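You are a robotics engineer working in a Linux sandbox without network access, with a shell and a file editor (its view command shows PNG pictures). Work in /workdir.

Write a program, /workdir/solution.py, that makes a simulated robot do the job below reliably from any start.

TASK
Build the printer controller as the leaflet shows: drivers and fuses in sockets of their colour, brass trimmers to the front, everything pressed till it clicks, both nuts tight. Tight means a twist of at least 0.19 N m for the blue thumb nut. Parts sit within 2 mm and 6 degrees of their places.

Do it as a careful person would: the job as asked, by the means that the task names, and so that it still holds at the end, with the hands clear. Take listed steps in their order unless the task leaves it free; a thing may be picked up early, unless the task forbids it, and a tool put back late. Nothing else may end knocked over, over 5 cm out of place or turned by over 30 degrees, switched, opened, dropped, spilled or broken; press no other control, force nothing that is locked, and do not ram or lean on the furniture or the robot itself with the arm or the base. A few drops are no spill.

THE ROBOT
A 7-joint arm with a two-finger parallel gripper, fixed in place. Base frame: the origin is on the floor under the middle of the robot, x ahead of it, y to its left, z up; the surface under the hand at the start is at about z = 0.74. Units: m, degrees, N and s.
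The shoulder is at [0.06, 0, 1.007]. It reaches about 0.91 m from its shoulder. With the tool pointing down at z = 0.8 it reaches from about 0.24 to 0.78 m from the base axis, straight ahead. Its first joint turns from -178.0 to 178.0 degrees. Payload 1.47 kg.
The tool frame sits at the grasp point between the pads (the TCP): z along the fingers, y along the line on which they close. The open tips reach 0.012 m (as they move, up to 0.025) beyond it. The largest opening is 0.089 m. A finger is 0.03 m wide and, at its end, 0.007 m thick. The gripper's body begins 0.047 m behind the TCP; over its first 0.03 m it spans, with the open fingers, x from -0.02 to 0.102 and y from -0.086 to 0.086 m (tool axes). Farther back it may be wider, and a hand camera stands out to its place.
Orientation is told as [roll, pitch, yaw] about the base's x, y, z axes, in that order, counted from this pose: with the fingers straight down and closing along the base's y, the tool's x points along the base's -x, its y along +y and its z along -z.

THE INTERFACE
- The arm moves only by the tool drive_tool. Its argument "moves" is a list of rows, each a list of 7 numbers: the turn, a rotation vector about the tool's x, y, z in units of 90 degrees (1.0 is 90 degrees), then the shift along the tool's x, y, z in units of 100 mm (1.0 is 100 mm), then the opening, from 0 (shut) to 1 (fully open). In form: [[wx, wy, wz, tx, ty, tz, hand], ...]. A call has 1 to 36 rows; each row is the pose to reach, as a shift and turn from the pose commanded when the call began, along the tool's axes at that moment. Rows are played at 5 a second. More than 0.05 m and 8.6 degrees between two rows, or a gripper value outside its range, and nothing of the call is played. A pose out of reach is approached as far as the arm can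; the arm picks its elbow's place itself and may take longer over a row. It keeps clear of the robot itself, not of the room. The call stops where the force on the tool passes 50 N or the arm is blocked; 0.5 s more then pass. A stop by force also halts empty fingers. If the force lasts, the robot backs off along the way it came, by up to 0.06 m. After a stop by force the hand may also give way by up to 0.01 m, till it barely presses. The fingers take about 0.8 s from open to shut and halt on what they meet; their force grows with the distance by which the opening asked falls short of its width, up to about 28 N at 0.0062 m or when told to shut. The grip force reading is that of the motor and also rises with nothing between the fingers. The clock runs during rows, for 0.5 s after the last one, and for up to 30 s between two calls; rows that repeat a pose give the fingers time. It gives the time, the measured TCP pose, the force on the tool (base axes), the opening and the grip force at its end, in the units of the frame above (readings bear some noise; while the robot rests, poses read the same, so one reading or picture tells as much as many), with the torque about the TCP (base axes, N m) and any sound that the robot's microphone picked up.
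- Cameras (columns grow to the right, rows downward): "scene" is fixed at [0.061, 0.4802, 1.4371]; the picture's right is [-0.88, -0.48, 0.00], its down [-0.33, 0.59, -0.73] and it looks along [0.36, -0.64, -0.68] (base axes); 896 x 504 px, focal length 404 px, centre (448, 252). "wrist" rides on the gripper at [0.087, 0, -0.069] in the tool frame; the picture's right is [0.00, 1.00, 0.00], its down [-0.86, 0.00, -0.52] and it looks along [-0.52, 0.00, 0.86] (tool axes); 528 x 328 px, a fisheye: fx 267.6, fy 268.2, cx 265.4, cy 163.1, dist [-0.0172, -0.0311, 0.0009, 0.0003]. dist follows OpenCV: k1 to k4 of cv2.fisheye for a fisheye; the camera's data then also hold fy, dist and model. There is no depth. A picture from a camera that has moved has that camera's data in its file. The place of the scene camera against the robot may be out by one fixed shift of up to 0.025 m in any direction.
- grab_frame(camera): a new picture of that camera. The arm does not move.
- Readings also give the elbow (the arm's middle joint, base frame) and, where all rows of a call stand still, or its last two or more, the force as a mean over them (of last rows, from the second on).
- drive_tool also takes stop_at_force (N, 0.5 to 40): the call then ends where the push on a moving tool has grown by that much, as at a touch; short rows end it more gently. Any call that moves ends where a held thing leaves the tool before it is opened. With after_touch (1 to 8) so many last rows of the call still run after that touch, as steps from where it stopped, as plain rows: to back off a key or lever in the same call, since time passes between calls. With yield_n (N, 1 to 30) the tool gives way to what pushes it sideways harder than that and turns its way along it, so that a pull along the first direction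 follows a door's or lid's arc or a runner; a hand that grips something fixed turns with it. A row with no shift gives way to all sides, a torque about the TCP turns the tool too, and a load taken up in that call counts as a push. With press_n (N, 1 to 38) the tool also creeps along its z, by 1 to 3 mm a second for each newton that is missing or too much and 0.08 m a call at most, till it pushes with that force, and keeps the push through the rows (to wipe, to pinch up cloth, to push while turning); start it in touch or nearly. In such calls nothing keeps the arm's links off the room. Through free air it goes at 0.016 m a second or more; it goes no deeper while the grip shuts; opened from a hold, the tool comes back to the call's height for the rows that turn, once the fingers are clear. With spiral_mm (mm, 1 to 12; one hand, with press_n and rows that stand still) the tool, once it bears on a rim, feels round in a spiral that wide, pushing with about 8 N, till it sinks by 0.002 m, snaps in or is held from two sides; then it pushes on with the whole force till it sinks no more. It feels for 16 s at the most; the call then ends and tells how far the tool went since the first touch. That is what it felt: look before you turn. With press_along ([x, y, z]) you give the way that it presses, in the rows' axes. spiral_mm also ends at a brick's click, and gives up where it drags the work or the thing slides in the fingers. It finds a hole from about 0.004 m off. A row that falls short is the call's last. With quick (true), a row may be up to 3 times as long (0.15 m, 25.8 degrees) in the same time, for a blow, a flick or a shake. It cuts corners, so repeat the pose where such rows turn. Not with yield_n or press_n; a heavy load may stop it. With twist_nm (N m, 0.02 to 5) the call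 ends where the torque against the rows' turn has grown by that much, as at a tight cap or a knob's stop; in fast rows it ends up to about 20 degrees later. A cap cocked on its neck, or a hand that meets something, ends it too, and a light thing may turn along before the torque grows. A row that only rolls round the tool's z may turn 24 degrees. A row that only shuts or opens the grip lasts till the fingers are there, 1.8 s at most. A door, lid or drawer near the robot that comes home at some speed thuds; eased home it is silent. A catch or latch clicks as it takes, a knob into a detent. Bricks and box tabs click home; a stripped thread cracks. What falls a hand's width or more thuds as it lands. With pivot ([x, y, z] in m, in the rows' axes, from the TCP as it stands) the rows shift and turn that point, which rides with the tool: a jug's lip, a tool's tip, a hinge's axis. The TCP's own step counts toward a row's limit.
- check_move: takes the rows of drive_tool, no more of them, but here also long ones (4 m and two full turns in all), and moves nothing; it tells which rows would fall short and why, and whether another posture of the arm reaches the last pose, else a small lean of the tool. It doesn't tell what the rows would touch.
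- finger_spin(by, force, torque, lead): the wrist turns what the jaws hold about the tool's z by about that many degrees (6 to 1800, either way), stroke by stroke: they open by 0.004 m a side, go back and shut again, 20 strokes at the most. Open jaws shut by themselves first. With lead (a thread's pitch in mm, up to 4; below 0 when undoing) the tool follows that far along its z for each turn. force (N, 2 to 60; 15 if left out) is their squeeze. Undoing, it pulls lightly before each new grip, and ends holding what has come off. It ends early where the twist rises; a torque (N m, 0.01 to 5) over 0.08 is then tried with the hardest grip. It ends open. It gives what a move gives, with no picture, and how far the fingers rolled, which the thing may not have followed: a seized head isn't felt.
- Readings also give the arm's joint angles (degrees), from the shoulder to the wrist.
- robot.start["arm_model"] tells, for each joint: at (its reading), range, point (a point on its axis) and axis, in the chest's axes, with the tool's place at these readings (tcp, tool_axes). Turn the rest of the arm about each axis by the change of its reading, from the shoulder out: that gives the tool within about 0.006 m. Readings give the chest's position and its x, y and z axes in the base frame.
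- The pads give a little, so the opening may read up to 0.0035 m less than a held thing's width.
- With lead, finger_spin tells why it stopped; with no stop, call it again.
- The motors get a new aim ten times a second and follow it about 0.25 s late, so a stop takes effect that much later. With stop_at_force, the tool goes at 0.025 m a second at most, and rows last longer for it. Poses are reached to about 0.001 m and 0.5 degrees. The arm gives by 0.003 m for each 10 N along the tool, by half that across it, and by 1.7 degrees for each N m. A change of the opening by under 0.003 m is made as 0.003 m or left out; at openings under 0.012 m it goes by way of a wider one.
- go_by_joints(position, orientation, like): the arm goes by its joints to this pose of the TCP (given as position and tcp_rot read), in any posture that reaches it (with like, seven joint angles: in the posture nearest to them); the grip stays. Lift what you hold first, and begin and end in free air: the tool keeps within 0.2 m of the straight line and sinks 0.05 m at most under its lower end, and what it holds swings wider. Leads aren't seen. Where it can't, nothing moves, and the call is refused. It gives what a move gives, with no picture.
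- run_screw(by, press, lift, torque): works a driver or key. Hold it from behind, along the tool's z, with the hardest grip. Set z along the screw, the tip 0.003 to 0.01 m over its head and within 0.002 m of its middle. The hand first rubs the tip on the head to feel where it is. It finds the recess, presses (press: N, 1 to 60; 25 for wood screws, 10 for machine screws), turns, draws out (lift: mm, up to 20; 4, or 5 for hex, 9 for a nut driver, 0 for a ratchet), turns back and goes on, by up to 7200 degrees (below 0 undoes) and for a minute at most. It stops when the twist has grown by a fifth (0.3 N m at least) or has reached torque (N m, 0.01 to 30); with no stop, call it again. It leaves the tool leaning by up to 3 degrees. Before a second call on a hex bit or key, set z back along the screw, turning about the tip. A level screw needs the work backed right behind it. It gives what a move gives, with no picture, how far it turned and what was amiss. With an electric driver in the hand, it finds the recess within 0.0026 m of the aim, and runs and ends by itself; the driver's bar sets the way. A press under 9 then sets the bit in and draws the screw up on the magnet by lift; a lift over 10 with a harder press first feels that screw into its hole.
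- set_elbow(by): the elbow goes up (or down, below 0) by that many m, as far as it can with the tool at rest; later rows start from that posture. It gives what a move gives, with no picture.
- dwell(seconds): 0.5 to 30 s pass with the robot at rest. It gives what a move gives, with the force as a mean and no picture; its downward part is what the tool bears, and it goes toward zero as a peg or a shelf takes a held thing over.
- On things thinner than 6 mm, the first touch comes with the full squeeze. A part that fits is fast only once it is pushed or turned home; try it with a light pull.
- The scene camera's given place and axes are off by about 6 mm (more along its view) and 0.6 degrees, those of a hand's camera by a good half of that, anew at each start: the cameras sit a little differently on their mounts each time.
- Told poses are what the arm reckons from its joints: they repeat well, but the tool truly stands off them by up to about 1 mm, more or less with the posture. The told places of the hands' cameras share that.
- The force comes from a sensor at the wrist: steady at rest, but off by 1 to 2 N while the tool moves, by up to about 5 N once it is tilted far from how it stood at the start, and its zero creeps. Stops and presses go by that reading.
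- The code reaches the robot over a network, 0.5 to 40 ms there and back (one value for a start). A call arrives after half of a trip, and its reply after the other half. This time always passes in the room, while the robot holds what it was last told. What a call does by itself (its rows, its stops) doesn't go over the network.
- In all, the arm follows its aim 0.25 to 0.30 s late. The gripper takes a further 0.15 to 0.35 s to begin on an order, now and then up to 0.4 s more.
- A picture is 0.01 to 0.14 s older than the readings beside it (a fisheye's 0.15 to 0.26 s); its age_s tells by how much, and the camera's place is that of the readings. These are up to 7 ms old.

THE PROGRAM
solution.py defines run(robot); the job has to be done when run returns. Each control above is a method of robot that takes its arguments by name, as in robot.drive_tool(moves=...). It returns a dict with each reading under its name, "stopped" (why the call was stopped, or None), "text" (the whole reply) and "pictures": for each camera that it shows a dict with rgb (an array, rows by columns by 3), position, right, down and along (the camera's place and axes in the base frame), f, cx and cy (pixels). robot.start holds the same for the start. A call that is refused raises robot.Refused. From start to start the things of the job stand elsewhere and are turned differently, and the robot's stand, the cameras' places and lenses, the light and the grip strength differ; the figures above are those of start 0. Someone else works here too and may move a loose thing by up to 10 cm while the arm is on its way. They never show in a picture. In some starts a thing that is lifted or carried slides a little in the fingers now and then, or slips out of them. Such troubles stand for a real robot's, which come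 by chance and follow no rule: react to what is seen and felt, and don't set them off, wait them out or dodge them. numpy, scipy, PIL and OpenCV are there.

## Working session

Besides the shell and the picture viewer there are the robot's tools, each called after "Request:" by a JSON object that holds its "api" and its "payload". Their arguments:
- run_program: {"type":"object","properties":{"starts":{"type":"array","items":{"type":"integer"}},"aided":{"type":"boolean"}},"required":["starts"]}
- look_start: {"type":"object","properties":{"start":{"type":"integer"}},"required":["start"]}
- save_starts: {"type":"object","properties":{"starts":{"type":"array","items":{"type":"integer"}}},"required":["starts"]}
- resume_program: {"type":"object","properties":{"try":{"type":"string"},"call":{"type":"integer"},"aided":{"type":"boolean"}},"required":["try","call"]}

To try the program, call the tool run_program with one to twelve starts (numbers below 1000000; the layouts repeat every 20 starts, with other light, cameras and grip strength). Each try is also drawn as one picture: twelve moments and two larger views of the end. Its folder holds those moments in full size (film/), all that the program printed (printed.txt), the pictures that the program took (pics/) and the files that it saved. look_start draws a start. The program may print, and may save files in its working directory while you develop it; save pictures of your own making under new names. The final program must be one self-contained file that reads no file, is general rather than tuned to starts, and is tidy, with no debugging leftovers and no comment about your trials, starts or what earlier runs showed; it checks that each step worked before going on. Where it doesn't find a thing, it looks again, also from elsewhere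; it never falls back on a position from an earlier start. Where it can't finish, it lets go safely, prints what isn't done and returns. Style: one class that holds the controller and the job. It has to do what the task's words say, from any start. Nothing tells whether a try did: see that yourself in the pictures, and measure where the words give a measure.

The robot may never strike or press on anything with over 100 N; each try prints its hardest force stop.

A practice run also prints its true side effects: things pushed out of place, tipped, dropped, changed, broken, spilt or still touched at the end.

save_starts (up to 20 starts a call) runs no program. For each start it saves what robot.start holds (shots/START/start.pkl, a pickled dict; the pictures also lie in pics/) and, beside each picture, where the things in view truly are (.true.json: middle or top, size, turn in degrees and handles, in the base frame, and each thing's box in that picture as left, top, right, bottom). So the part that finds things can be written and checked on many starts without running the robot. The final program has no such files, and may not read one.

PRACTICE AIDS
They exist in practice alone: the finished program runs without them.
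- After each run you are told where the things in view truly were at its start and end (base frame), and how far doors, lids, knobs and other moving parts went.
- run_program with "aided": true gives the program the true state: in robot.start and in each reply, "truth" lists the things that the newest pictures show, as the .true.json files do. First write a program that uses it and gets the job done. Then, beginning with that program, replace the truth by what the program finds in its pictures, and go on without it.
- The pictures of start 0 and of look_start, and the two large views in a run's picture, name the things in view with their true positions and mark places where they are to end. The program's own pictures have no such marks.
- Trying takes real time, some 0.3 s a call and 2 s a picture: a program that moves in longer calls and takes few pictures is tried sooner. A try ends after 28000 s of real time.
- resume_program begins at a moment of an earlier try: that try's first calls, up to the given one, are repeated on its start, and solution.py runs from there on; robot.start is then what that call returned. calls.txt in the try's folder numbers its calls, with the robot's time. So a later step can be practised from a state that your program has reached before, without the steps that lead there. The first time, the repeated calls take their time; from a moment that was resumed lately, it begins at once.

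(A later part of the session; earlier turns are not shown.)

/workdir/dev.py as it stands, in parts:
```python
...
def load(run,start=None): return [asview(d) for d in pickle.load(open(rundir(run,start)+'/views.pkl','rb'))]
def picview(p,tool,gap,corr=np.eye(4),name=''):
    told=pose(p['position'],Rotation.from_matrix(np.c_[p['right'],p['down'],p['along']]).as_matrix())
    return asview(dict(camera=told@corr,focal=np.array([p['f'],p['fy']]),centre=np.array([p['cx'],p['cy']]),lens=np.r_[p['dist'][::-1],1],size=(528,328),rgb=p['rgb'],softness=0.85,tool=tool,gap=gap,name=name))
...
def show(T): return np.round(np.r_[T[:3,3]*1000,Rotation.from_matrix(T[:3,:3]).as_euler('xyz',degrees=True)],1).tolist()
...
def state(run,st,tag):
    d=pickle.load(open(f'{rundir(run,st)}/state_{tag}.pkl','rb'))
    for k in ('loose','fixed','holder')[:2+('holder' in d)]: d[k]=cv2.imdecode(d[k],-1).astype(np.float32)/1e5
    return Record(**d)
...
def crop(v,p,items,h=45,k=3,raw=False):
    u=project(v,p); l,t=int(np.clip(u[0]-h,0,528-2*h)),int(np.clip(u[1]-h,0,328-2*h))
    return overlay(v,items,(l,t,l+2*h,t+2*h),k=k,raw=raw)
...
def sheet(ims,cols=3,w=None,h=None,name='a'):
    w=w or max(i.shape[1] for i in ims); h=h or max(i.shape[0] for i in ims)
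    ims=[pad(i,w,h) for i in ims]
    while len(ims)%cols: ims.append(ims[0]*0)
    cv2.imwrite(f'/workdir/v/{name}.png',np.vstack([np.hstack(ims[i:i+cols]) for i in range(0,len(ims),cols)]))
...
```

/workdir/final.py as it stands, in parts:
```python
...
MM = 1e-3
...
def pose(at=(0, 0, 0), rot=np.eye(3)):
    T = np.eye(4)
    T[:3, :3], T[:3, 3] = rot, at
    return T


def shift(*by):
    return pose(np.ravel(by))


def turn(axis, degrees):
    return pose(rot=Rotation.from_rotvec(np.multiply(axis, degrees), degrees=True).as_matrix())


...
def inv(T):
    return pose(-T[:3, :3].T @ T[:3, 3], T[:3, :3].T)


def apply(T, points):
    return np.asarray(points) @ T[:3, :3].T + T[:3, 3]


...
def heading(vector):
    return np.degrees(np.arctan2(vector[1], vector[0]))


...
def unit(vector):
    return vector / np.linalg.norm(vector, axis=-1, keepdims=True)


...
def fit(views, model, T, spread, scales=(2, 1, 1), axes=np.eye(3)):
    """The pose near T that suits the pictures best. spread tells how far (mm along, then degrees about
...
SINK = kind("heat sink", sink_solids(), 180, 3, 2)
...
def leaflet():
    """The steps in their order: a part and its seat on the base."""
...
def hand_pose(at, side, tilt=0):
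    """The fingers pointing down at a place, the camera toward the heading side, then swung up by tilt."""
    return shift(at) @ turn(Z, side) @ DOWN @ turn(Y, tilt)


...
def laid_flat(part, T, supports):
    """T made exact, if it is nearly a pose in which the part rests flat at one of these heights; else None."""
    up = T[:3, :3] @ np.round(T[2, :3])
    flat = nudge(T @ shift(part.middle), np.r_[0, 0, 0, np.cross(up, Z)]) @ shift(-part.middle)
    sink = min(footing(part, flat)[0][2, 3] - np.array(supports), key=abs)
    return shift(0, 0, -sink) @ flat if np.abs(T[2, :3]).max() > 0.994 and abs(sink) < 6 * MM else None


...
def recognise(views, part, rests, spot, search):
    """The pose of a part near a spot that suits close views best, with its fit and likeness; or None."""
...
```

```bash
cd /workdir && grep -v "^[0-9]* check\|mend" runs/046_start220/log.txt | grep "^#" | tail -42 | cut -c1-220; cat src/e_find.py
```

```text
# offered [0.3 0.1 1.1]
# pressed [ 0.  -0.2 -0.2] True
# ==== checkpoint 4 call 592 real 430 sim 326
# ranked white driver 1.01 [336.3, -142.3]
# inspect white driver ([335.8, -143.1, 739.8, -0.7, -0.5, -99.7], (0.9), 0.94, True)
# grip white driver [0.0, 0.0, 30.9, 180.0, 0.0, 180.0] cost 777 777 w 20.3 gap 30.3  direct
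# hover ([336.0, -143.1, 740.0, -0.0, 0.0, -99.5], (0.9), 'off', ([ 0.1, -0.1]))
# short 0.5
# truth in hand [-0.5  0.7  0.1] tilt 0 yaw 0
# in hand ((0.88), (3.3), ([ 0.1,  0.1, -0.3]), ([-0.1, -0.1,  0.1])) ((0.75), (2.79), ([0. , 0.1, 0.7]), ([ 0. , -8.7, -0. ])) gap 0.0
# touched [-0.1 -0.3  1.2] seat yaw in tool 180
# offered [0.1 0.1 1.1]
# pressed [ 0.3 -0.3 -0. ] True
# ==== checkpoint 5 call 635 real 471 sim 359
# ranked blue driver 0.82 [279.3, -129.6]
# inspect blue driver ([278.5, -129.6, 739.3, -0.8, 0.6, -49.3], (0.8), 0.9, True)
# grip blue driver [0.0, -0.0, 30.9, 180.0, 0.0, 90.0] cost 777 777 w 15.2 gap 25.2  direct
# hover ([278.7, -129.5, 739.9, -0.0, 0.0, -49.2], (0.73), 'off', ([ 0.1, -0. ]))
# short 0.4
# truth in hand [-0.4  0.4  0.2] tilt 1 yaw 0
# in hand ((0.77), (1.22), ([0. , 0.1, 0.1]), ([0., 3., 0.])) ((0.22), (0.31), ([-0.1,  0. , -3.3]), ([ 0. , -1.6, -0.1])) gap 0.0
# touched [ 0.2 -0.3  1.2] seat yaw in tool 90
# offered [0.3 0.5 0.8]
# pressed [ 0.1 -0.1 -0.4] True
# ==== checkpoint 6 call 702 real 520 sim 399
# ranked heat sink 0.95 [411.2, 168.2]
# inspect heat sink ([413.1, 165.7, 754.7, 175.6, 10.7, 170.0], (0.11), 0.18, True)
#   truth NOT FOUND [ 72.8 -90.2   0.2] -46.0 0
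# ranked heat sink 0.94 [751.2, -326.4]
# inspect heat sink ([728.6, -319.7, 741.1, 2.2, 0.2, 177.6], (0.39), 0.52, True)
#   truth NOT FOUND [-177.2  120.4    0.2] 21.0 0
# ranked heat sink 0.84 [572.7, -204.9]
# inspect heat sink ([573.3, -206.2, 739.9, 0.2, 0.3, 21.5], (0.86), 0.8, True)
# grip heat sink [0.0, 0.0, 28.3, 180.0, 0.0, 180.0] cost 0 0 w 13.0 gap 23.0  direct
# hover ([573.4, -206.1, 740.0, 0.0, -0.0, 21.1], (0.81), 'off', ([0. , 0.2]))
# short -0.1
# truth in hand [0.5 0.8 0.6] tilt 1 yaw 0
# in hand ((0.69), (1.14), ([0.9, 0.2, 0.1]), ([-0. ,  0. ,  0.1])) ((0.19), (0.31), ([ 0.1,  0. , -2.7]), ([-0. ,  0.9,  0.1])) gap 0.0
# touched [-0.2  0.3  0.8] seat yaw in tool 180
# offered [-0.2  0.5  0.6]
# pressed [ 0.6  0.5 -0.7] True
# ==== checkpoint 7 call 777 real 571 sim 440


# ---------------------------------------------------------------- finding things by their looks

PAINTS = dict(red=(1.35, 0.35, 0.3), green=(0.45, 1.15, 0.62), purple=(0.78, 0.45, 1.05), white=(2, 1.95, 1.85),
              blue=(0.42, 0.66, 1.35), yellow=(1.6, 1.35, 0.3), black=(0.33, 0.33, 0.34), brass=(1.5, 1.25, 0.75),
              metal=(1.7, 1.7, 1.7), steel=(1.3, 1.3, 1.3), slate=(0.62, 0.62, 0.65), navy=(0.28, 0.42, 0.72),
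              pine=(0.4, 1, 0.6), teal=(0.4, 0.8, 0.75), ivory=(1.6, 1.55, 1.42))
HUES = dict(red=-8, yellow=-80, green=-132, blue=120, purple=55)
TABLE_GREY = 0.45


def face_colours(model, T):
    """The colours to be expected of the table and of each face."""
    colours = np.full((len(model.shade), 3), TABLE_GREY, np.float32)
    upward = np.r_[1, np.maximum(model.normal @ T[2, :3], 0)]
    for (paint, _), shade in model.shades.items():
        here, dim = model.shade == shade, 0.3 if paint.endswith("metal") else 0.55
        light = (dim + (1 - dim) * upward[here, None]) * (0.4 if paint.startswith("dark") else 1)
        colours[here] *= light * PAINTS[paint.split()[-1]]
    return colours


def tones(rgb):
    """Logarithmic colours, with hue counting for more than brightness."""
    logs = np.log(rgb + 0.05)
    return 1.7 * logs - 0.7 * logs.mean(-1, keepdims=True)


def likeness(plan, model, T, margin=4):
    """How like the model (1 is exactly) the plan looks, for each shift of T; and the shift of the first entry."""
    window = left, top, right, bottom = window_round(plan, apply(T, model.points), margin + 1)
    faces = draw(plan, model, T, window, 4)
    drawn, solid = (cv2.resize(image, (right - left, bottom - top), interpolation=cv2.INTER_AREA)
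                    for image in (face_colours(model, T)[faces], np.float32(faces > 0)))
    shadow = 0.5 * blur(solid, 5 * MM / plan.step) * (1 - solid)
    mask = grow(solid > 0.5, margin).astype(np.float32)
    wanted = tones(blur(drawn * (1 - shadow[..., None]), plan.softness))
    wanted = (wanted - wanted[mask > 0].mean(0)) * mask[..., None]
    seen = tones(plan.rgb)
    seen[plan.hidden] = np.median(seen, axis=(0, 1))

    def slide(image, kernel):
        return cv2.matchTemplate(np.ascontiguousarray(image), kernel, cv2.TM_CCORR)

    spread = slide((seen ** 2).sum(2), mask) - sum(slide(seen[..., c], mask) ** 2 for c in range(3)) / mask.sum()
    return 2 * slide(seen, wanted) / (spread + (wanted ** 2).sum()), np.array([-left, -top])


def best_matches(plan, model, poses):
    """Each of the poses, shifted to where it suits the plan best, as (likeness, pose), the best first."""
    found = []
    for T in poses:
        scores, first = likeness(plan, model, T)
        _, score, _, at = cv2.minMaxLoc(scores)
        found.append((score, shift(*(first + at) * (plan.step, -plan.step), 0) @ T))
    return sorted(found, key=lambda match: -match[0])


def find_large(view, model, T, half, turns):
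    """The likeness and pose of a large flat thing in a square round T, turned from it by up to so many degrees."""
    for half, yaws in ((half, range(-turns, turns, 5)), (0.19, range(-3, 4))):
        plan = plan_view(view, T[:3, 3], half, half / 110)
        score, T = best_matches(plan, model, [T @ turn(Z, yaw) for yaw in yaws])[0]
    return score, T


def recognise_large(views, part, T):
    """The fit of the board or cover as it lies level near T."""
    return fit(views, part.model, find_large(views[0], part.model, T, 0.2, 10)[1], (5, 5, 2, 1, 1, 3), (3, 2, 1, 1))


def recognise_fallen(views, part, T):
    """The fit of the board or cover as it lies near T at any height and slope."""
    starts = []
    for height in (-12, 0, 12, 24, 36, 48):
        _, S = find_large(views[0], part.model, shift(0, 0, height * MM) @ T, 0.2, 15)
        for pitch, roll in itertools.product((0, -10, 10), (0, -18, 18)):
            tilted = S @ turn(Y, pitch) @ turn(X, roll)
            gain = sum(result.gain for view in views if (result := compare(view, part.model, tilted, 4)))
            starts.append((gain, tilted))
    results = [fit(views, part.model, S, (10, 10, 10, 15, 15, 5), (5, 4, 3, 2, 1, 1))
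               for _, S in sorted(starts, key=lambda start: -start[0])[:5]]
    return max(filter(None, results), key=lambda result: result.score, default=None)


# ---------------------------------------------------------------- a height map of the bench

CELL = 2 * MM
BENCH_CORNER, BENCH_CELLS = np.array([-0.38, -0.32]), (440, 340)
KIT_CORNER = (-0.24, -0.2)
LEAFLET_WIDTH, LEAFLET_SLOPE = 0.42, 65
LEVELS = np.array([2, 6, 10, 14, 19, 25, 33, 43, 55, 70, 88, 108, 130]) * MM


def table_tone(views, base):
    """The colour that prevails round the base."""
    points = bench_points(base, 0)[60:260:4, 80:330:4]
    seen = [sample(view, tones(view.rgb), points)[sample(view, np.float32(~view.hidden), points) > 0.9]
            for view in views]
    return np.median(np.concatenate(seen), axis=0)


def bare_table(view, usual):
    """The pixels that show the table: large smooth patches of its colour, at least in part as bright as usual."""
    tone = blur(tones(view.rgb), 0.9)
    slope = np.sqrt(sum((np.gradient(tone, axis=axis) ** 2).mean(2) for axis in (0, 1)))
    grey = (tone - usual).mean(2)
    alike = (np.abs(tone - usual - grey[..., None]).max(2) < 0.13) & (np.abs(grey) < 0.7) & ~view.hidden
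    if not alike.any():
        return alike
    smooth = alike & ~grow(slope > 0.012 + 1.5 * np.percentile(slope[alike], 35), 1)
    _, patch, stats, _ = cv2.connectedComponentsWithStats(np.uint8(smooth), connectivity=4)
    area, plain = stats[:, cv2.CC_STAT_AREA], np.bincount(patch.ravel(), ((grey < 0.3) & (grey > -0.5)).ravel())
    return grow(smooth & ((area > 1200) & (plain > 0.1 * area))[patch], 2) & ~view.hidden


def colourless(view, usual):
    """The view with everything of a strong colour left out."""
    coloured = np.ptp(blur(tones(view.rgb), 0.9) - usual, axis=2) > 0.5
    return Record(**{**vars(view), "hidden": view.hidden | coloured})


def bench_points(base, z):
    cells = BENCH_CORNER + pixel_grid(BENCH_CELLS) * CELL
    return apply(base, np.dstack([cells, np.full(cells.shape[:2], z)]))


def height_map(views, base):
    """How high things may stand on each cell, and the cells of the bench. Space is empty where a fifth of
    the views see the table through it."""
    masks = [np.dstack([view.bare, ~view.hidden]).astype(np.float32) for view in views]
    heights = np.zeros(BENCH_CELLS[::-1], np.float32)
    for z, above in zip(LEVELS, np.r_[LEVELS[1:], 0.2]):
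        points = bench_points(base, z)
        bare, seen = sum((sample(view, mask, points) > 0.5) * 1 for view, mask in zip(views, masks)).transpose(2, 0, 1)
        if z == LEVELS[0]:
            stats = cv2.connectedComponentsWithStats(np.uint8(~grow(bare <= 0.7 * seen, 3)))[2][1:]
            left, top, width, depth, _ = stats[stats[:, cv2.CC_STAT_AREA].argmax()]
            bench = np.zeros(bare.shape, bool)
            bench[max(top - 2, 0):top + depth + 2, max(left - 2, 0):left + width + 2] = True
        heights[(bare < np.maximum(seen / 5, 1)) & (seen > 0) & bench & (heights > z - 20 * MM)] = (z + above) / 2
    return heights, bench


def carved(heights, views, base, usual):
    """A height map less the space through which any of these views sees the table."""
    masks, left = [np.float32(bare_table(view, usual)) for view in views], np.zeros_like(heights)
    for z, above in zip(LEVELS, np.r_[LEVELS[1:], 0.2]):
        points = bench_points(base, z)
        bare = np.any([sample(view, mask, points) > 0.99 for view, mask in zip(views, masks)], axis=0)
        left[~bare & (left > z - 20 * MM)] = (z + above) / 2
    return np.minimum(heights, widened(left, 2 * MM))


def leaflet_heights(views, base):
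    """The height map of the leaflet that leans at the back, found by its outline: its paper passes for table."""
    def outline(inset):
        foot = [(x, inset, 0) for x in np.linspace(-0.2, 0.2, 24)]
        sides = [(s * (LEAFLET_WIDTH / 2 - inset), up, 0) for s in SIDES for up in np.linspace(0.01, 0.06, 6)]
        return apply(turn(X, LEAFLET_SLOPE), foot + sides)

    grid = itertools.product(np.arange(-0.1, 0.15, 0.01), np.arange(0.15, 0.29, 0.005), range(-18, 19, 2))
    poses = [base @ shift(x, y, 0) @ turn(Z, yaw) for x, y, yaw in grid]
    edges = [np.array([apply(T, points) for T in poses]) for points in (outline(5 * MM), outline(-5 * MM))]
    contrast = 0
    for view in views:
        light = np.where(view.hidden, np.float32(np.nan), blur(tones(view.rgb)[..., 0], 1))
        inside, outside = (sample(view, light, points, np.nan) for points in edges)
        contrast += np.nansum(np.clip(inside - outside, -0.3, 0.3), axis=1)
    x, y, _ = np.float32(apply(inv(poses[contrast.argmax()]), bench_points(base, 0))).transpose(2, 0, 1)
    rise = np.clip((y + 5 * MM) * np.tan(np.radians(LEAFLET_SLOPE)), 0, 0.28)
    return np.float32(rise * (np.abs(x) < LEAFLET_WIDTH / 2 + 8 * MM))


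def cells_of(points, base):
    """Row and column of the cells under points."""
    cells = np.round((apply(inv(base), points)[..., :2] - BENCH_CORNER) / CELL).astype(int)
    return tuple(np.clip(cells[..., i], 0, BENCH_CELLS[i] - 1) for i in (1, 0))


def solid_heights(model, T, base):
    """The height map of a model."""
    heights = np.zeros(BENCH_CELLS[::-1], np.float32)
    solids = [apply(T, corners_of(*box)) for box in zip(model.low, model.high)]
    for corners in sorted(solids, key=lambda corners: corners[:, 2].max()):
        outline = cv2.convexHull(np.int32(np.c_[cells_of(corners, base)[::-1]]))
        cv2.fillConvexPoly(heights, outline, corners[:, 2].max() - base[2, 3])
    return heights


def widened(heights, by):
    return cv2.dilate(heights, cv2.getStructuringElement(cv2.MORPH_ELLIPSE, (2 * round(by / CELL) + 1,) * 2))


def tippy(heights):
    """The map of the things that are tall enough to be knocked over, with a margin."""
    return widened(heights * (heights > 60 * MM), 4 * MM)


def spot_at(point, area=1.0, search=8 * MM):
    """A place where a small part may be: area is that of the patch round it, matches how like each part it looks."""
    return Record(at=point, area=area, search=search, matches={})


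def spots_on(taken, base):
    """Points that cover the small things in a map of taken cells, each with the area of its patch."""
    taken = np.uint8(grow(~grow(~taken, 2), 2))
    _, patch, stats, _ = cv2.connectedComponentsWithStats(taken, connectivity=4)
    inside = cv2.distanceTransform(taken, cv2.DIST_L2, 5) * CELL
    inside = blur(inside * ~grow(inside > 34 * MM, 20), 1)
    points, spots = bench_points(base, 0), []
    while inside.max() > 4 * MM:
        cell = np.unravel_index(inside.argmax(), inside.shape)
        spots.append(spot_at(points[cell], stats[patch[cell], cv2.CC_STAT_AREA] * CELL ** 2))
        inside[np.linalg.norm(points - points[cell], axis=2) < max(15 * MM, 1.3 * inside.max())] = 0
    return spots


def plan_of(view, part, middle, search):
    step = max(np.linalg.norm(view.camera[:3, 3] - middle) / view.focal[0], part.radius / 26)
    return plan_view(view, middle, search + part.radius + 16 * step, step)


def find_small(view, part, rests, spot, search, turn_step=15):
    """How like a part the view looks within some distance of a spot: (likeness, pose), the best first."""
    plan = plan_of(view, part, spot + 6 * MM * Z, search)
    return best_matches(plan, part.model, [shift(spot) @ turn(Z, yaw) @ rest for rest, period in rests
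                                           for yaw in range(0, period, turn_step)])


def views_of(views, spot):
    """The views that show a spot, those from straight above first."""
    def clear(view):
        ring = spot + 15 * MM * np.array([[X, Y, -X, -Y, 0 * Z]])
        return sample(view, np.float32(view.hidden), ring, outside=1).max() == 0

    return sorted(filter(clear, views), key=lambda view: np.linalg.norm(view.camera[:3, 3] - spot))


def likeness_at(views, part, T):
    """How like the part at this very pose the views look."""
    scores = []
    for view in views:
        field, (x, y) = likeness(plan_of(view, part, apply(T, part.middle), 0), part.model, T)
        scores.append(field[max(-y - 1, 0):2 - y, max(-x - 1, 0):2 - x].max())
    return float(np.mean(scores))


def has_its_colour(views, part, T, usual, paint=None):
    """Whether a paint of the part, else its main one, shows where it should, judged against the table's usual tone."""
    paint = paint or part.paint
    own = [shade for (name, _), shade in part.model.shades.items() if name == paint]
    pixels = np.concatenate([view.rgb[np.isin(part.model.shade, own)[draw(view, part.model, T)] & ~view.hidden]
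                             for view in views])
    if not len(pixels):
        return False
    red, green, blue = np.median(tones(pixels), axis=0) - usual
    strength, hue = np.hypot(red - green, blue - green), heading((red - green, blue - green))
    return strength > 0.3 and abs(wrap(hue - HUES[paint])) < 24 if paint in HUES else strength < 0.55


def right_way_up(views, part, T, usual):
    """T, or T turned over if that is where the blue hub shows, by which alone the fan's faces differ."""
    poses = [T, T @ shift(part.middle) @ DOWN @ shift(-part.middle)] if part is FAN else [T]
    toward = np.mean([view.camera[:3, 3] for view in views], axis=0) - T[:3, 3]
    return max(poses, key=lambda S: (has_its_colour(views, part, S, usual, "blue"), -S[:3, 2] @ toward))


def find_holder(views, spots):
    """The pose of the fuse holder at one of these spots, or None."""
    matches = [find_small(view.pale, HOLDER, HOLDER.rests, spot.at, 16 * MM)[0]
               for spot in spots if spot.area > 0.002 for view in views_of(views, spot.at)[:1]]
    results = [fit([view.pale for view in views_of(views, T[:3, 3])[:3]], HOLDER.model, T, (3, 3, 0.05, 0.05, 0.05, 8))
               for _, T in sorted(matches, key=lambda match: -match[0])[:8]]
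    best = max(filter(None, results), key=lambda result: result.score, default=None)
    return best.pose if best and best.score > 0.5 else None


def recognise(views, part, rests, spot, search):
    """The pose of a part near a spot that suits close views best, with its fit and likeness; or None."""
    guesses = [sorted((match for view in views for match in find_small(view, part, [rest], spot, search, 10)),
                      key=lambda match: -match[0]) for rest in rests]
    best, found = max(matches[0][0] for matches in guesses), []
    for matches in guesses:
        tried = []
        for score, T in matches:
            if score > 0.65 * best and all(apart(T, S)[1] > 40 for S in tried) and len(tried) < 4:
                tried.append(T)
                loose = (2, 2, 3, 2, 2, 6) if T[2, 2] > 0.9 else (2, 2, 3, 10, 10, 6)
                if result := fit(views, part.model, T, loose):
                    result.likeness = likeness_at(views, part, result.pose)
                    found.append(result)
    if not found:
        return None
    first = max(found, key=lambda result: result.score + result.likeness)
    rivals = [result for result in found if result.score + result.likeness > first.score + first.likeness - 0.25]
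    return max(rivals, key=lambda result: result.gain / abs(first.gain) + result.likeness)


# ---------------------------------------------------------------- finding a part that has fallen on the assembly

def changed(view, earlier, z):
    """The pixels that differ from an earlier view from the same stance, other than by light or a slight shift."""
    points = on_level(view, pixel_grid(view.size), z)
    now, then = blur(tones(view.rgb), 0.6), sample(earlier, blur(tones(earlier.rgb), 0.6), points)
    light = cv2.medianBlur(np.uint8(np.clip((now - then)[::4, ::4] * 100 + 128, 0, 255)), 21)
    then += cv2.resize(light, view.size) / np.float32(100) - 1.28
    differs = np.maximum(now - cv2.dilate(then, None), cv2.erode(then, None) - now).max(2) > 0.28
    differs &= ~view.hidden & (sample(earlier, np.float32(earlier.hidden), points, outside=1) == 0)
    solid = ~grow(~grow(differs, 2), 4)
    return ~grow(~grow(solid, 7), 5)


def stray_point(views, base, radius):
    """The middle of the lump of this radius that best fills the views' changed pixels, and how well it does."""
    steps = np.arange(-0.17, 0.17, CELL), np.arange(-0.08, 0.08, CELL), np.arange(0.003, 0.07, CELL)
    points = apply(base, np.stack(np.meshgrid(*steps, indexing="ij"), -1))
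    flat = points.reshape(len(points), -1, 3)
    votes = sum(sample(view, np.float32(view.changed), flat) for view in views)
    voters = sum(sample(view, np.float32(~view.hidden), flat) for view in views)
    share = gaussian_filter((votes / np.maximum(voters, 3)).reshape(points.shape[:3]) ** 2, 0.3 * radius / CELL)
    return points.reshape(-1, 3)[share.argmax()], share.max()


def cut_out(view, usual):
    """The view with all that has not changed painted over as bare table."""
    keep = blur(np.float32(view.changed), 0.8)[..., None]
    table = np.exp((usual + 0.7 * usual.mean()) / 1.7) - 0.05
    return Record(**{**vars(view), "rgb": np.float32(view.rgb * keep + table * (1 - keep))})


def tumbled_pose(views, cut, part, middle):
    """The pose of a part that lies anyhow round a point. cut are the views with their background painted over."""
    ups = [up for up in itertools.product((-1, 0, 1), repeat=3) if any(up) and (part.period == 360 or up[:2] >= (0, 0))]
    tilts = [pose(rot=resting(part.model, unit(np.array(up)))[:3, :3]) for up in ups]
    poses = [shift(middle) @ turn(Z, yaw) @ tilt @ shift(-part.middle)
             for up, tilt in zip(ups, tilts) for yaw in range(0, 360 if any(up[:2]) else part.period, 20)]
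    plans = [plan_of(view, part, middle, 0) for view in cut]
    scores = [np.mean([likeness(plan, part.model, T)[0].max() for plan in plans]) for T in poses]
    tried, found = [], []
    for T in (poses[i] for i in np.argsort(scores)[::-1]):
        if len(tried) < 12 and all(apart(T, S)[1] > 35 for S in tried):
            tried.append(T)
            if result := fit(views, part.model, T, (3, 3, 4, 15, 15, 15), (3, 2, 1, 1)):
                result.likeness = likeness_at(cut, part, result.pose)
                found.append(result)
    return max(found, key=lambda result: result.score + result.likeness, default=None)
```

```bash
cd /workdir && cat src/b_fit.py; cat dev.py; sed -n 1,60p src/d_arm.py
```

```text
# ---------------------------------------------------------------- solid models

def prism(paint, outline, low, high, axis=2):
    """A solid over an anticlockwise outline, from low to high along an axis (all in mm)."""
    outline = np.asarray(outline, float)
    ring = [np.roll(np.c_[outline, np.full(len(outline), h)], axis + 1, axis=1) * MM for h in (low, high)]
    faces = [ring[1], ring[0][::-1]]
    if high - low > 0.1:
        faces += [np.array([ring[0][i - 1], ring[0][i], ring[1][i], ring[1][i - 1]]) for i in range(len(outline))]
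    return Record(paint=paint, faces=faces, low=ring[0].min(0), high=ring[1].max(0))


def block(paint, x, y, z):
    """A box; a side is (from, to), or one length about zero."""
    x, y, z = (sorted(side) if np.ndim(side) else (-side / 2, side / 2) for side in (x, y, z))
    return prism(paint, [(x[0], y[0]), (x[1], y[0]), (x[1], y[1]), (x[0], y[1])], *z)


def rod(paint, at, across, span, axis=2):
    angles = np.linspace(0, 2 * np.pi, 16, endpoint=False)
    return prism(paint, np.add(at, across / 2 * np.c_[np.cos(angles), np.sin(angles)]), *span, axis)


def about(middle, length):
    return middle - length / 2, middle + length / 2


def mark(height):
    """The span of a flat mark on a face at this height."""
    return height, height + 0.02


def frame(paint, at, size, wall, z):
    """Four walls round a rectangular opening; size is taken over the walls."""
    (x, y), (w, d) = at, size
    return ([block(paint, about(x, w), about(y + s * (d - wall) / 2, wall), z) for s in (-1, 1)]
            + [block(paint, about(x + s * (w - wall) / 2, wall), about(y, d - 2 * wall), z) for s in (-1, 1)])


def build(solids):
    """A model to draw: faces of one paint that look the same way share a shade."""
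    shades, faces, points = {}, [], []
    for index, solid in enumerate(solids):
        for corners in solid.faces:
            after = np.roll(corners, -1, 0)
            normal = unit(np.cross(corners, after).sum(0))
            main = int(np.argmax(np.abs(normal) + [1e-6, 0, 0]))
            shade = shades.setdefault((solid.paint, "-+"[int(normal[main] > 0)] + "xyz"[main]), len(shades) + 1)
            first = len(points)
            for a, b in zip(corners, after):
                points += list(np.linspace(a, b, 1 + int(np.linalg.norm(b - a) / (8 * MM)), endpoint=False))
            faces.append((index, shade, slice(first, len(points)), normal, normal @ corners[0]))
    solid, shade, span, normal, offset = zip(*faces)
    return Record(points=np.array(points), solid=np.array(solid), shade=np.array((0,) + shade), span=span,
                  normal=np.array(normal), offset=np.array(offset), shades=shades,
                  low=np.array([s.low for s in solids]), high=np.array([s.high for s in solids]))


def resting(model, up):
    """The pose in which a model rests on the origin's level with one of its axes up."""
    T = DOWN if up[2] == -1 else pose(rot=Rotation.align_vectors([Z], [up])[0].as_matrix())
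    points = apply(T, model.points)
    return shift(*-(points.min(0) + points.max(0))[:2] / 2, -points[:, 2].min()) @ T


def back_to_front(model, eye):
    """The faces turned to the eye (in the model's frame), in the order in which to paint them."""
    low, high = model.low[:, None], model.high[:, None]
    below = high <= model.low + 1e-7
    above = low >= model.high - 1e-7
    cannot_hide = ((below & (eye >= high)) | (above & (eye <= low))).any(-1)
    hides = ~cannot_hide & cannot_hide.T
    waiting = hides.sum(1) - 0.1 * np.linalg.norm((model.low + model.high) / 2 - eye, axis=1)
    rank = np.zeros(len(waiting))
    for step in range(len(waiting)):
        solid = np.argmin(waiting)
        rank[solid], waiting[solid] = step, np.inf
        waiting -= hides[:, solid]
    facing = np.flatnonzero(model.normal @ eye > model.offset)
    return facing[np.argsort(rank[model.solid[facing]], kind="stable")]


def draw(view, model, T, window=None, fine=1):
    """Face numbers (0 is none) in a window (left, top, right, bottom) of the view."""
    left, top, right, bottom = window or (0, 0, *view.size)
    uv = project(view, apply(T, model.points))
    uv = np.round((((uv - (left, top) + 0.5) * fine) - 0.5) * 16).astype(np.int32)
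    image = np.zeros(((bottom - top) * fine, (right - left) * fine), np.uint16)
    for face in back_to_front(model, apply(inv(T), view.camera[:3, 3])):
        cv2.fillPoly(image, [uv[model.span[face]]], int(face) + 1, shift=4)
    return image


def window_round(view, points, margin):
    uv = project(view, points)
    low = np.clip(np.floor(uv.min(0) - margin), 0, view.size)
    high = np.clip(np.ceil(uv.max(0) + margin), 0, view.size)
    return tuple(int(v) for v in (*low, *high))


def grow(mask, by):
    disc = cv2.getStructuringElement(cv2.MORPH_ELLIPSE, (2 * by + 1,) * 2)
    return cv2.dilate(mask.astype(np.uint8), disc) > 0


def blur(image, sigma):
    return cv2.GaussianBlur(image, (0, 0), sigma, borderType=cv2.BORDER_REPLICATE).reshape(image.shape)


# ---------------------------------------------------------------- fitting a model to a picture

def coverage(view, model, faces, fine):
    """The share of each pixel that each shade covers, as blurred as the camera shows it."""
    h, w = faces.shape[0] // fine, faces.shape[1] // fine
    shade = model.shade[faces]
    present = np.flatnonzero(np.bincount(shade.ravel()))
    column = np.zeros(present[-1] + 1, int)
    column[present] = np.arange(len(present))
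    cell = (np.arange(h * fine) // fine)[:, None] * w + np.arange(w * fine) // fine
    count = np.bincount((cell * len(present) + column[shade]).ravel(), minlength=w * h * len(present))
    return blur(count.reshape(h, w, -1).astype(np.float32) / fine ** 2, view.softness)


def pixel_flow(view, model, T, faces, window, used):
    """How each used pixel of the drawn model moves with a twist of its pose."""
    left, top, right, bottom = window
    ray = rays(view, np.dstack(np.meshgrid(np.arange(left, right), np.arange(top, bottom))))
    eye = view.camera[:3, 3]
    normals = np.r_[[Z], model.normal @ T[:3, :3].T]
    gaps = np.r_[0, model.offset + normals[1:] @ (T[:3, 3] - eye)]
    depth = np.where(faces > 0, gaps[faces] / np.minimum((ray * normals[faces]).sum(-1), -1e-3), 9)
    depth = np.clip(depth, 0.02, 9).astype(np.float32)
    close, wide = (cv2.erode(depth, np.ones((size, size), np.uint8)) for size in (3, 25))
    point = eye + ray[used] * np.minimum(np.where(close < 9, close, wide), 1)[used, None]
    pixel = project(view, point)
    flow = np.stack([project(view, point + 1e-5 * axis) - pixel for axis in (X, Y, Z)], -1) / 1e-5
    return np.concatenate([flow, np.cross((point - T[:3, 3])[:, None], flow)], -1)


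def compare(view, model, T, scale=1.0, tile=36):
    """Draws the model at T and compares its edges with the picture's. Light and glare are unknown, so
    each shade gets the colour that suits the picture best, tile by tile.

    Gives the normal equations of a step of the pose, and how much of the edges round the model is
    explained (gain, and score as a share of them); None if too little of the model is in sight."""
    reach = int(2 + 2 * scale)
    window = left, top, right, bottom = window_round(view, apply(T, model.points), 2 * reach + 2)
    w, h = right - left, bottom - top
    if min(w, h) < 12:
        return None
    fine = 4 if w * h < 20000 else 3
    faces = draw(view, model, T, window, fine)
    coarse = faces[fine // 2::fine, fine // 2::fine]
    free = ~view.hidden[top:bottom, left:right]
    used = grow(coarse > 0, reach) & free
    if (used & (coarse > 0)).sum() < 30:
        return None
    cover = coverage(view, model, faces, fine)
    picture = view.rgb[top:bottom, left:right]
    weight = free.astype(np.float32)[..., None]
    near, far = (blur(weight, s * scale) + 1e-6 for s in (0.6, 2.2))

    def edges(image):
        image = blur(image * weight, 0.6 * scale)
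        return image / near - blur(image, 2.12 * scale) / far

    basis, seen, cover = edges(cover), edges(picture)[used], cover[used]
    row, col = np.nonzero(used)
    slope = np.stack([basis[row, np.minimum(col + 1, w - 1)] - basis[row, np.maximum(col - 1, 0)],
                      basis[np.minimum(row + 1, h - 1), col] - basis[np.maximum(row - 1, 0), col]], -1) / 2
    basis, area = basis[used], cover.sum(0)
    plain = (cover.T @ picture[used]) / (area[:, None] + 1e-3)
    flow = pixel_flow(view, model, T, coarse, window, used)

    size = tile * max(1, scale / 2)
    across, down = (max(1, int(length / size)) for length in (w, h))
    tiles = row * down // h * across + col * across // w
    information, pull, left_over = np.zeros((6, 6)), np.zeros(6), 0.0
    for number in np.unique(tiles):
        here = tiles == number
        shades = np.abs(basis[here]).max(0) > 2e-3
        A, b = basis[here][:, shades], seen[here]
        trust = np.ones((len(b), 1))
        for _ in range(2):
            solver = np.linalg.inv((A * trust).T @ A + 0.01 * np.eye(shades.sum()))
            colours = solver @ ((A * trust).T @ b + 0.01 * plain[shades])
            miss = b - A @ colours
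            error = (miss ** 2).sum(1)
            trust = 1 / (1 + error / (6 * error.mean() + 1e-5))[:, None]
        jacobian = -(colours.T @ slope[here][:, shades]) @ flow[here]
        flat = jacobian.reshape(len(b), -1)
        jacobian = (flat - A @ (solver @ ((A * trust).T @ flat))).reshape(-1, 6)
        noise = 10 * scale ** 2 * (error.mean() + 0.1 * (b ** 2).sum(1).mean() + 2e-5)
        weighted = jacobian * np.repeat(trust, 3, 0) / noise
        information += weighted.T @ jacobian
        pull += weighted.T @ miss.ravel()
        left_over += error.sum()
    energy = float((seen ** 2).sum())
    return Record(information=information, pull=pull, gain=energy - left_over, score=1 - left_over / energy)


def fit(views, model, T, spread, scales=(2, 1, 1), axes=np.eye(3)):
    """The pose near T that suits the pictures best. spread tells how far (mm along, then degrees about
    the given axes) it may be expected to lie off."""
    both = np.kron(np.eye(2), axes)
    prior = both @ np.diag(np.r_[np.multiply(spread[:3], MM), np.radians(spread[3:])] ** -2.0) @ both.T
    start = T
    for scale in scales:
        for _ in range(4):
            results = [result for view in views if (result := compare(view, model, T, scale))]
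            if not results:
                return None
            information = sum(result.information for result in results)
            pull = sum(result.pull for result in results) - prior @ twist_between(start, T)
            step = np.linalg.solve(information + prior, pull)
            before, after = (project(views[0], apply(S, model.points)) for S in (T, nudge(T, step)))
            moved = np.abs(after - before).max()
            T = nudge(T, step * min(1, 3 * scale / (moved + 1e-9)))
            if moved < 0.12 * scale:
                break
    return Record(pose=T, information=information, score=np.mean([result.score for result in results]),
                  gain=sum(result.gain for result in results))


def solve_mount(views, model, T, mount, told):
    """The camera's mount and the pose of a level thing at T's height that make all views of it agree."""
    arm_error = np.diag(np.r_[[0.3 * MM] * 3, [0.0015] * 3] ** 2)
    doubt = np.r_[[4 * MM] * 3, [0.008] * 3, 1, 1, 0.05 * MM, 0.001, 0.001, 1]
    for scales in ((4, 3, 2), (2, 1), (1,)):
        sightings = []
        for view in views:
            view.camera = view.tool @ mount
            result = fit([view], model, T, np.multiply((2, 2, 2, 0.4, 0.4, 0.4), scales[0]), scales)
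            if result:
                weight = np.linalg.inv(np.linalg.inv(result.information + np.eye(6)) + arm_error)
                sightings.append((view.tool, inv(view.camera) @ result.pose, np.linalg.cholesky(weight).T))

        def misses(x):
            return np.concatenate([x / doubt] + [w @ twist_between(nudge(T, x[6:]), tool @ nudge(told, x[:6]) @ seen)
                                                 for tool, seen, w in sightings])

        x = least_squares(misses, np.zeros(12), x_scale=MM, loss="soft_l1").x
        mount, T = nudge(told, x[:6]), level(nudge(T, x[6:]), T[2, 3])
    return mount, T
import os; os.environ["OPENBLAS_NUM_THREADS"]="1"
import pickle,sys,time,json,glob
for _f in sorted(glob.glob('/workdir/src/[a-y]_*.py')): exec(compile(open(_f).read(),_f,'exec'))
np.set_printoptions(precision=2,suppress=True,linewidth=190)
from vw import grid,label
def asview(d):
    v=Record(**d); v.rgb=v.rgb.astype(np.float32)/255; v.hidden=hidden_by_hand(v,2); return v
def rundir(run,start=None): return sorted(glob.glob(f'/workdir/runs/{run}_start{"*" if start is None else start}'))[0]
def load(run,start=None): return [asview(d) for d in pickle.load(open(rundir(run,start)+'/views.pkl','rb'))]
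def picview(p,tool,gap,corr=np.eye(4),name=''):
    told=pose(p['position'],Rotation.from_matrix(np.c_[p['right'],p['down'],p['along']]).as_matrix())
    return asview(dict(camera=told@corr,focal=np.array([p['f'],p['fy']]),centre=np.array([p['cx'],p['cy']]),lens=np.r_[p['dist'][::-1],1],size=(528,328),rgb=p['rgb'],softness=0.85,tool=tool,gap=gap,name=name))
def oldload(run):
    C=pickle.load(open('/workdir/cal3.pkl','rb'))[1]
    return [picview(s['pic'],pose(s['p'],s['R']),s['gap'],C,s['name']) for s in pickle.load(open(rundir(run)+'/shots.pkl','rb')) if 'fy' in s['pic']]
def startview(s):
    st=pickle.load(open(f'/workdir/shots/{s}/start.pkl','rb'))
    return picview(st['pictures']['wrist'],pose(st['position'],Rotation.from_euler('xyz',st['tcp_rot'],degrees=True).as_matrix()@np.diag([-1,1,-1])),st['finger_gap'])
def truth(s): return json.load(open(f'/workdir/shots/{s%20}/pics/000_scene.true.json'))['things']
def u8(rgb,g=1): return np.ascontiguousarray(np.clip(rgb[...,::-1]*255*g,0,255).astype(np.uint8))
def overlay(v,items,window=None,k=4,raw=False,margin=8):
    if window is None: window=window_round(v,apply(items[0][1],items[0][0].points),margin)
    l,t,r,b=window
    im=cv2.resize(v.rgb[t:b,l:r,::-1],None,fx=k,fy=k,interpolation=cv2.INTER_CUBIC)
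    im=np.clip(im*235/max(np.percentile(im,99.5),0.25),0,255).astype(np.uint8)
    if not raw:
      for m,T in items:
        f=m.shade[draw(v,m,T,window,k)]
        e=(f!=np.roll(f,1,0))|(f!=np.roll(f,1,1)); im[e]=(0.4*im[e]+0.6*np.array([0,255,255])).astype(np.uint8)
    return np.ascontiguousarray(im[::-1,::-1] if v.lens is not None else im)
def pad(im,w,h):
    s=min(1,w/im.shape[1],h/im.shape[0]); im=cv2.resize(im,None,fx=s,fy=s,interpolation=cv2.INTER_AREA) if s<1 else im
    o=np.zeros((h,w,3),np.uint8); o[:im.shape[0],:im.shape[1]]=im[:h,:w]; return o
def show(T): return np.round(np.r_[T[:3,3]*1000,Rotation.from_matrix(T[:3,:3]).as_euler('xyz',degrees=True)],1).tolist()
def P(x,y,z,yaw): return shift(x*MM,y*MM,z*MM)@turn(Z,yaw)
def surveyed(run,st):
    base,mount=pickle.load(open(rundir(run,st)+'/cal.pkl','rb'))[:2]
    vs=[v for v in load(run,st) if 'survey' in v.name or 'listcomp' in v.name]
    for v in vs: v.camera=v.tool@mount; v.hidden=hidden_by_hand(v,2)
    return base,vs
PB={p.name.replace(' driver',' stepper driver').replace('heat sink','small heat sink').replace('terminal','green terminal'):p for p in SMALL_PARTS}
def state(run,st,tag):
    d=pickle.load(open(f'{rundir(run,st)}/state_{tag}.pkl','rb'))
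    for k in ('loose','fixed','holder')[:2+('holder' in d)]: d[k]=cv2.imdecode(d[k],-1).astype(np.float32)/1e5
    return Record(**d)
ALL={p.name:p for p in [BOARD,COVER,*SMALL_PARTS]}
def R6(x,y,z,a,b,c): return pose(np.array([x,y,z])*MM,Rotation.from_euler('xyz',[a,b,c],degrees=True).as_matrix())
def crop(v,p,items,h=45,k=3,raw=False):
    u=project(v,p); l,t=int(np.clip(u[0]-h,0,528-2*h)),int(np.clip(u[1]-h,0,328-2*h))
    return overlay(v,items,(l,t,l+2*h,t+2*h),k=k,raw=raw)
def log(*a): print(*[str(x).replace('np.float64','') for x in a])
def sheet(ims,cols=3,w=None,h=None,name='a'):
    w=w or max(i.shape[1] for i in ims); h=h or max(i.shape[0] for i in ims)
    ims=[pad(i,w,h) for i in ims]
    while len(ims)%cols: ims.append(ims[0]*0)
    cv2.imwrite(f'/workdir/v/{name}.png',np.vstack([np.hstack(ims[i:i+cols]) for i in range(0,len(ims),cols)]))
def builder(run,st,tag):
    g={}; os.chdir('/tmp'); exec(open('/workdir/src/z_dev.py').read().replace("def show(","def _show(").replace('def log(','def _log(').replace('np.set_printoptions','dict'),globals()); os.chdir('/workdir')
    return restore(None,rundir(run,st),tag)
def samples(run='030',starts=(61,65,68,72)):
    import re
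    for st in starts:
        V=load(run,st); base=state(run,st,0).base
        Ps=[v for v in V if 'portraits' in v.name]; sets=[Ps[i:i+5] for i in range(0,len(Ps),5)]; lines=open(rundir(run,st)+'/log.txt').read().split('==== checkpoint')
        for chunk in lines:
            m=re.search(r'SAMPLE (\d+) (.*?) (\d+) \[',chunk)
            if not m or 'INJECTED' not in chunk: continue
            i,name,n=int(m[1]),m[2],int(m[3]); k=[s[0].number for s in sets].index(n)
            if st==61 and i>10: continue
            def tr(vs): return {(t['name'],tuple(t['centre'])):t for v in vs for t in v.truth or [] if isinstance(t,dict) and 'centre' in t and name.split()[0] in t['name'] and name.split()[-1] in t['name']}
            old=tr(sets[k-1]); new=[t for key,t in tr(sets[k]).items() if all(np.linalg.norm(np.subtract(key[1],o[1]))>0.003 for o in old)]
            new=min(new,key=lambda t:np.linalg.norm(t['centre']-base[:3,3]),default=None)
            fitted=[j for j in (0,2,4,5,7,16) if j<i and not (st==72 and j==5)]
            yield Record(st=st,step=i,part=ALL[name],before=sets[k-1],after=sets[k],base=base,truth=new,fitted=fitted,at=None if new is None else apply(inv(base),new['centre'])/MM)
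def SS(): return [Record(**{**s,'part':ALL[s['part']]}) for s in pickle.load(open('/tmp/S.pkl','rb'))]


# ---------------------------------------------------------------- the hand

SHOULDER, SHOULDER_HEIGHT = np.array([0.06, 0, 0]), 1.007
FULL_GAP = 89 * MM
TRAVEL = 0.15


def hand_pose(at, side, tilt=0):
    """The fingers pointing down at a place, the camera toward the heading side, then swung up by tilt."""
    return shift(at) @ turn(Z, side) @ DOWN @ turn(Y, tilt)


def tip_reach(gap):
    """How far the fingertips stand out beyond the TCP."""
    return np.interp(gap / MM, (0, 13, 22, 40, 58, 67, 89), (24.8, 25.3, 25.3, 24.2, 21.7, 19.5, 12.6)) * MM


def opening_for(gap):
    return float(np.interp(gap / MM, (0, 12.9, 22.1, 36, 70.9, 88.8), (0, 0.15, 0.25, 0.4, 0.8, 1)))


def hand_boxes(gap):
    """Boxes (low and high corner, tool frame) round the fingers, their linkage, the body, camera and wrist."""
    g, tip = gap / 2 / MM, tip_reach(gap) / MM
    finger = [((-15, g, tip - 19), (15, g + 7.5, tip)), ((-15, g, tip - 45), (15, g + 12.5, tip - 17)),
              ((-17, g, tip - 58), (17, g + 20, tip - 42)), ((-19, g, -55), (19, g + 38, tip - 52))]
    boxes = [np.sort(np.array(box) * (1, s, 1), axis=0) for box in finger for s in SIDES]
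    return np.array(boxes + [((-26, -62, -77), (26, 62, -44)), ((-52, -55, -150), (52, 55, -77)),
                             ((20, -26, -100), (108, 26, -44)), ((-48, -48, -340), (48, 48, -150))]) * MM


@functools.lru_cache
def hand_points(gap):
    """Points that fill the hand's boxes, and the volume (cubic mm) that each stands for."""
    points, volumes = [], []
    for low, high in hand_boxes(gap):
        counts = np.clip(np.round((high - low) / (3 * MM)), 2, 8).astype(int)
        points += itertools.product(*map(np.linspace, low, high, counts))
        volumes += [np.prod((high - low) / MM / counts)] * np.prod(counts)
    return np.array(points), np.array(volumes)


@functools.lru_cache
def fingers_closing(width, play):
    """Points of the hand as it closes on something from so many mm wider."""
    return np.concatenate([hand_points(gap)[0] for gap in (width - 2 * MM, width + play * MM)])


def corners_of(low, high):
    return np.array(list(itertools.product(*zip(low, high))))


def angles_of(T):
    """The roll, pitch and yaw by which the robot tells a tool pose."""
    return Rotation.from_matrix(T[:3, :3] @ np.diag([-1, 1, -1])).as_euler("xyz", degrees=True).tolist()


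def bearing(point):
```

```bash
cd /workdir && cat >> dev.py <<'E'
def finalview(folder, n, st, gap=0.0888):
    from PIL import Image
    p = json.load(open(f'/workdir/runs/{folder}/pics/{n:03d}_wrist.json')); p['rgb'] = np.array(Image.open(f'/workdir/runs/{folder}/pics/{n:03d}_wrist.png').convert('RGB'))
    told = pose(p['position'], Rotation.from_matrix(np.c_[p['right'], p['down'], p['along']]).as_matrix())
    return picview(p, told @ inv(st.told_mount), gap, inv(st.told_mount) @ st.mount)
E
cat > t.py <<'E'
from dev import *
st = state('046', 220, 6); F = '045_start220'
V = [finalview(F, n, st) for n in (749, 756)]
print('base', show(st.base))
r = recognise(V, SINK, SINK.rests, np.array([0.279, -0.083, 0.74]), 18 * MM); print(show(r.pose), r.score, r.likeness)
flat = laid_flat(SINK, r.pose, [0.74]); T = fit(V, SINK.model, flat, (2, 2, 0.05, 0.05, 0.05, 2)).pose; print(show(T))
h = finalview(F, 761, st, 0.023); print('hover tool', show(h.tool))
for step in (0, -1.5, 1.5, -3, 3, -4.5, 4.5):
    toward = unit(h.tool[:3, 0] * (1, 1, 0)); q = fit([h], SINK.model, shift(toward * step * MM) @ T, (2, 2, 0.05, 0.05, 0.05, 4)); print(step, show(q.pose), round(q.score, 2), round(q.gain, 2))
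c = finalview(F, 773, st, 0.0115); print('check tool', show(inv(st.base) @ c.tool))
hold = inv(hand_pose((0, 0, 0.0283), 0))
ims = [crop(v, apply(T, SINK.middle), [(SINK.model, T)], 25, 8, raw) for raw in (True, False) for v in V + [h]]
S = shift(c.tool[:3, 3] - 0.0283 * Z) @ turn(Z, heading(c.tool[:3, 0]))
ims += [crop(c, apply(S, SINK.middle), [(SINK.model, S)], 40, 5, raw) for raw in (True, False)]
P5 = [finalview(F, n, st) for n in (809, 813, 817, 821, 825)]
seat = st.base @ leaflet()[6][1]
best = max((fit(P5, SINK.model, seat @ shift(dx * MM, dy * MM, 0), (3, 3, 3, 10, 10, 10)) for dx in (-6, -3, 0) for dy in (-3, 0, 3)), key=lambda r: r.gain)
print('on driver', show(inv(seat) @ best.pose), best.score)
ims += [crop(v, apply(seat, SINK.middle), [(SINK.model, best.pose)], 25, 8, True) for v in P5[:4]]
sheet(ims, 4, 400, 400)
E
python3 t.py
```

```text
base [422.5, -24.7, 740.0, 0.0, 0.0, -89.7]
[279.4, -83.7, 739.7, 0.2, -1.0, 37.9] 0.8423702070350119 0.8160645961761475
[279.1, -83.6, 739.9, 0.0, -0.0, 37.8]
hover tool [278.2, -83.7, 792.3, 179.8, 0.4, 37.8]
0 [278.3, -84.2, 739.9, -0.0, -0.0, 38.4] 0.8 2.21
-1.5 [278.3, -84.2, 739.9, -0.0, -0.0, 38.4] 0.8 2.21
1.5 [278.3, -84.2, 739.9, -0.0, -0.0, 38.4] 0.8 2.21
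-3 [276.9, -85.1, 739.9, 0.0, -0.0, 38.7] 0.61 1.69
3 [281.9, -81.4, 739.9, 0.0, -0.0, 38.2] 0.37 0.84
-4.5 [274.5, -86.9, 739.9, 0.0, -0.0, 38.1] 0.4 1.08
4.5 [282.8, -80.3, 739.9, 0.0, -0.0, 38.0] 0.27 0.56
check tool [-67.2, 60.5, 68.6, -179.8, 0.3, -179.9]
on driver [2.3, -0.9, 2.9, 0.1, -0.4, 0.0] 0.5886742579069153
```

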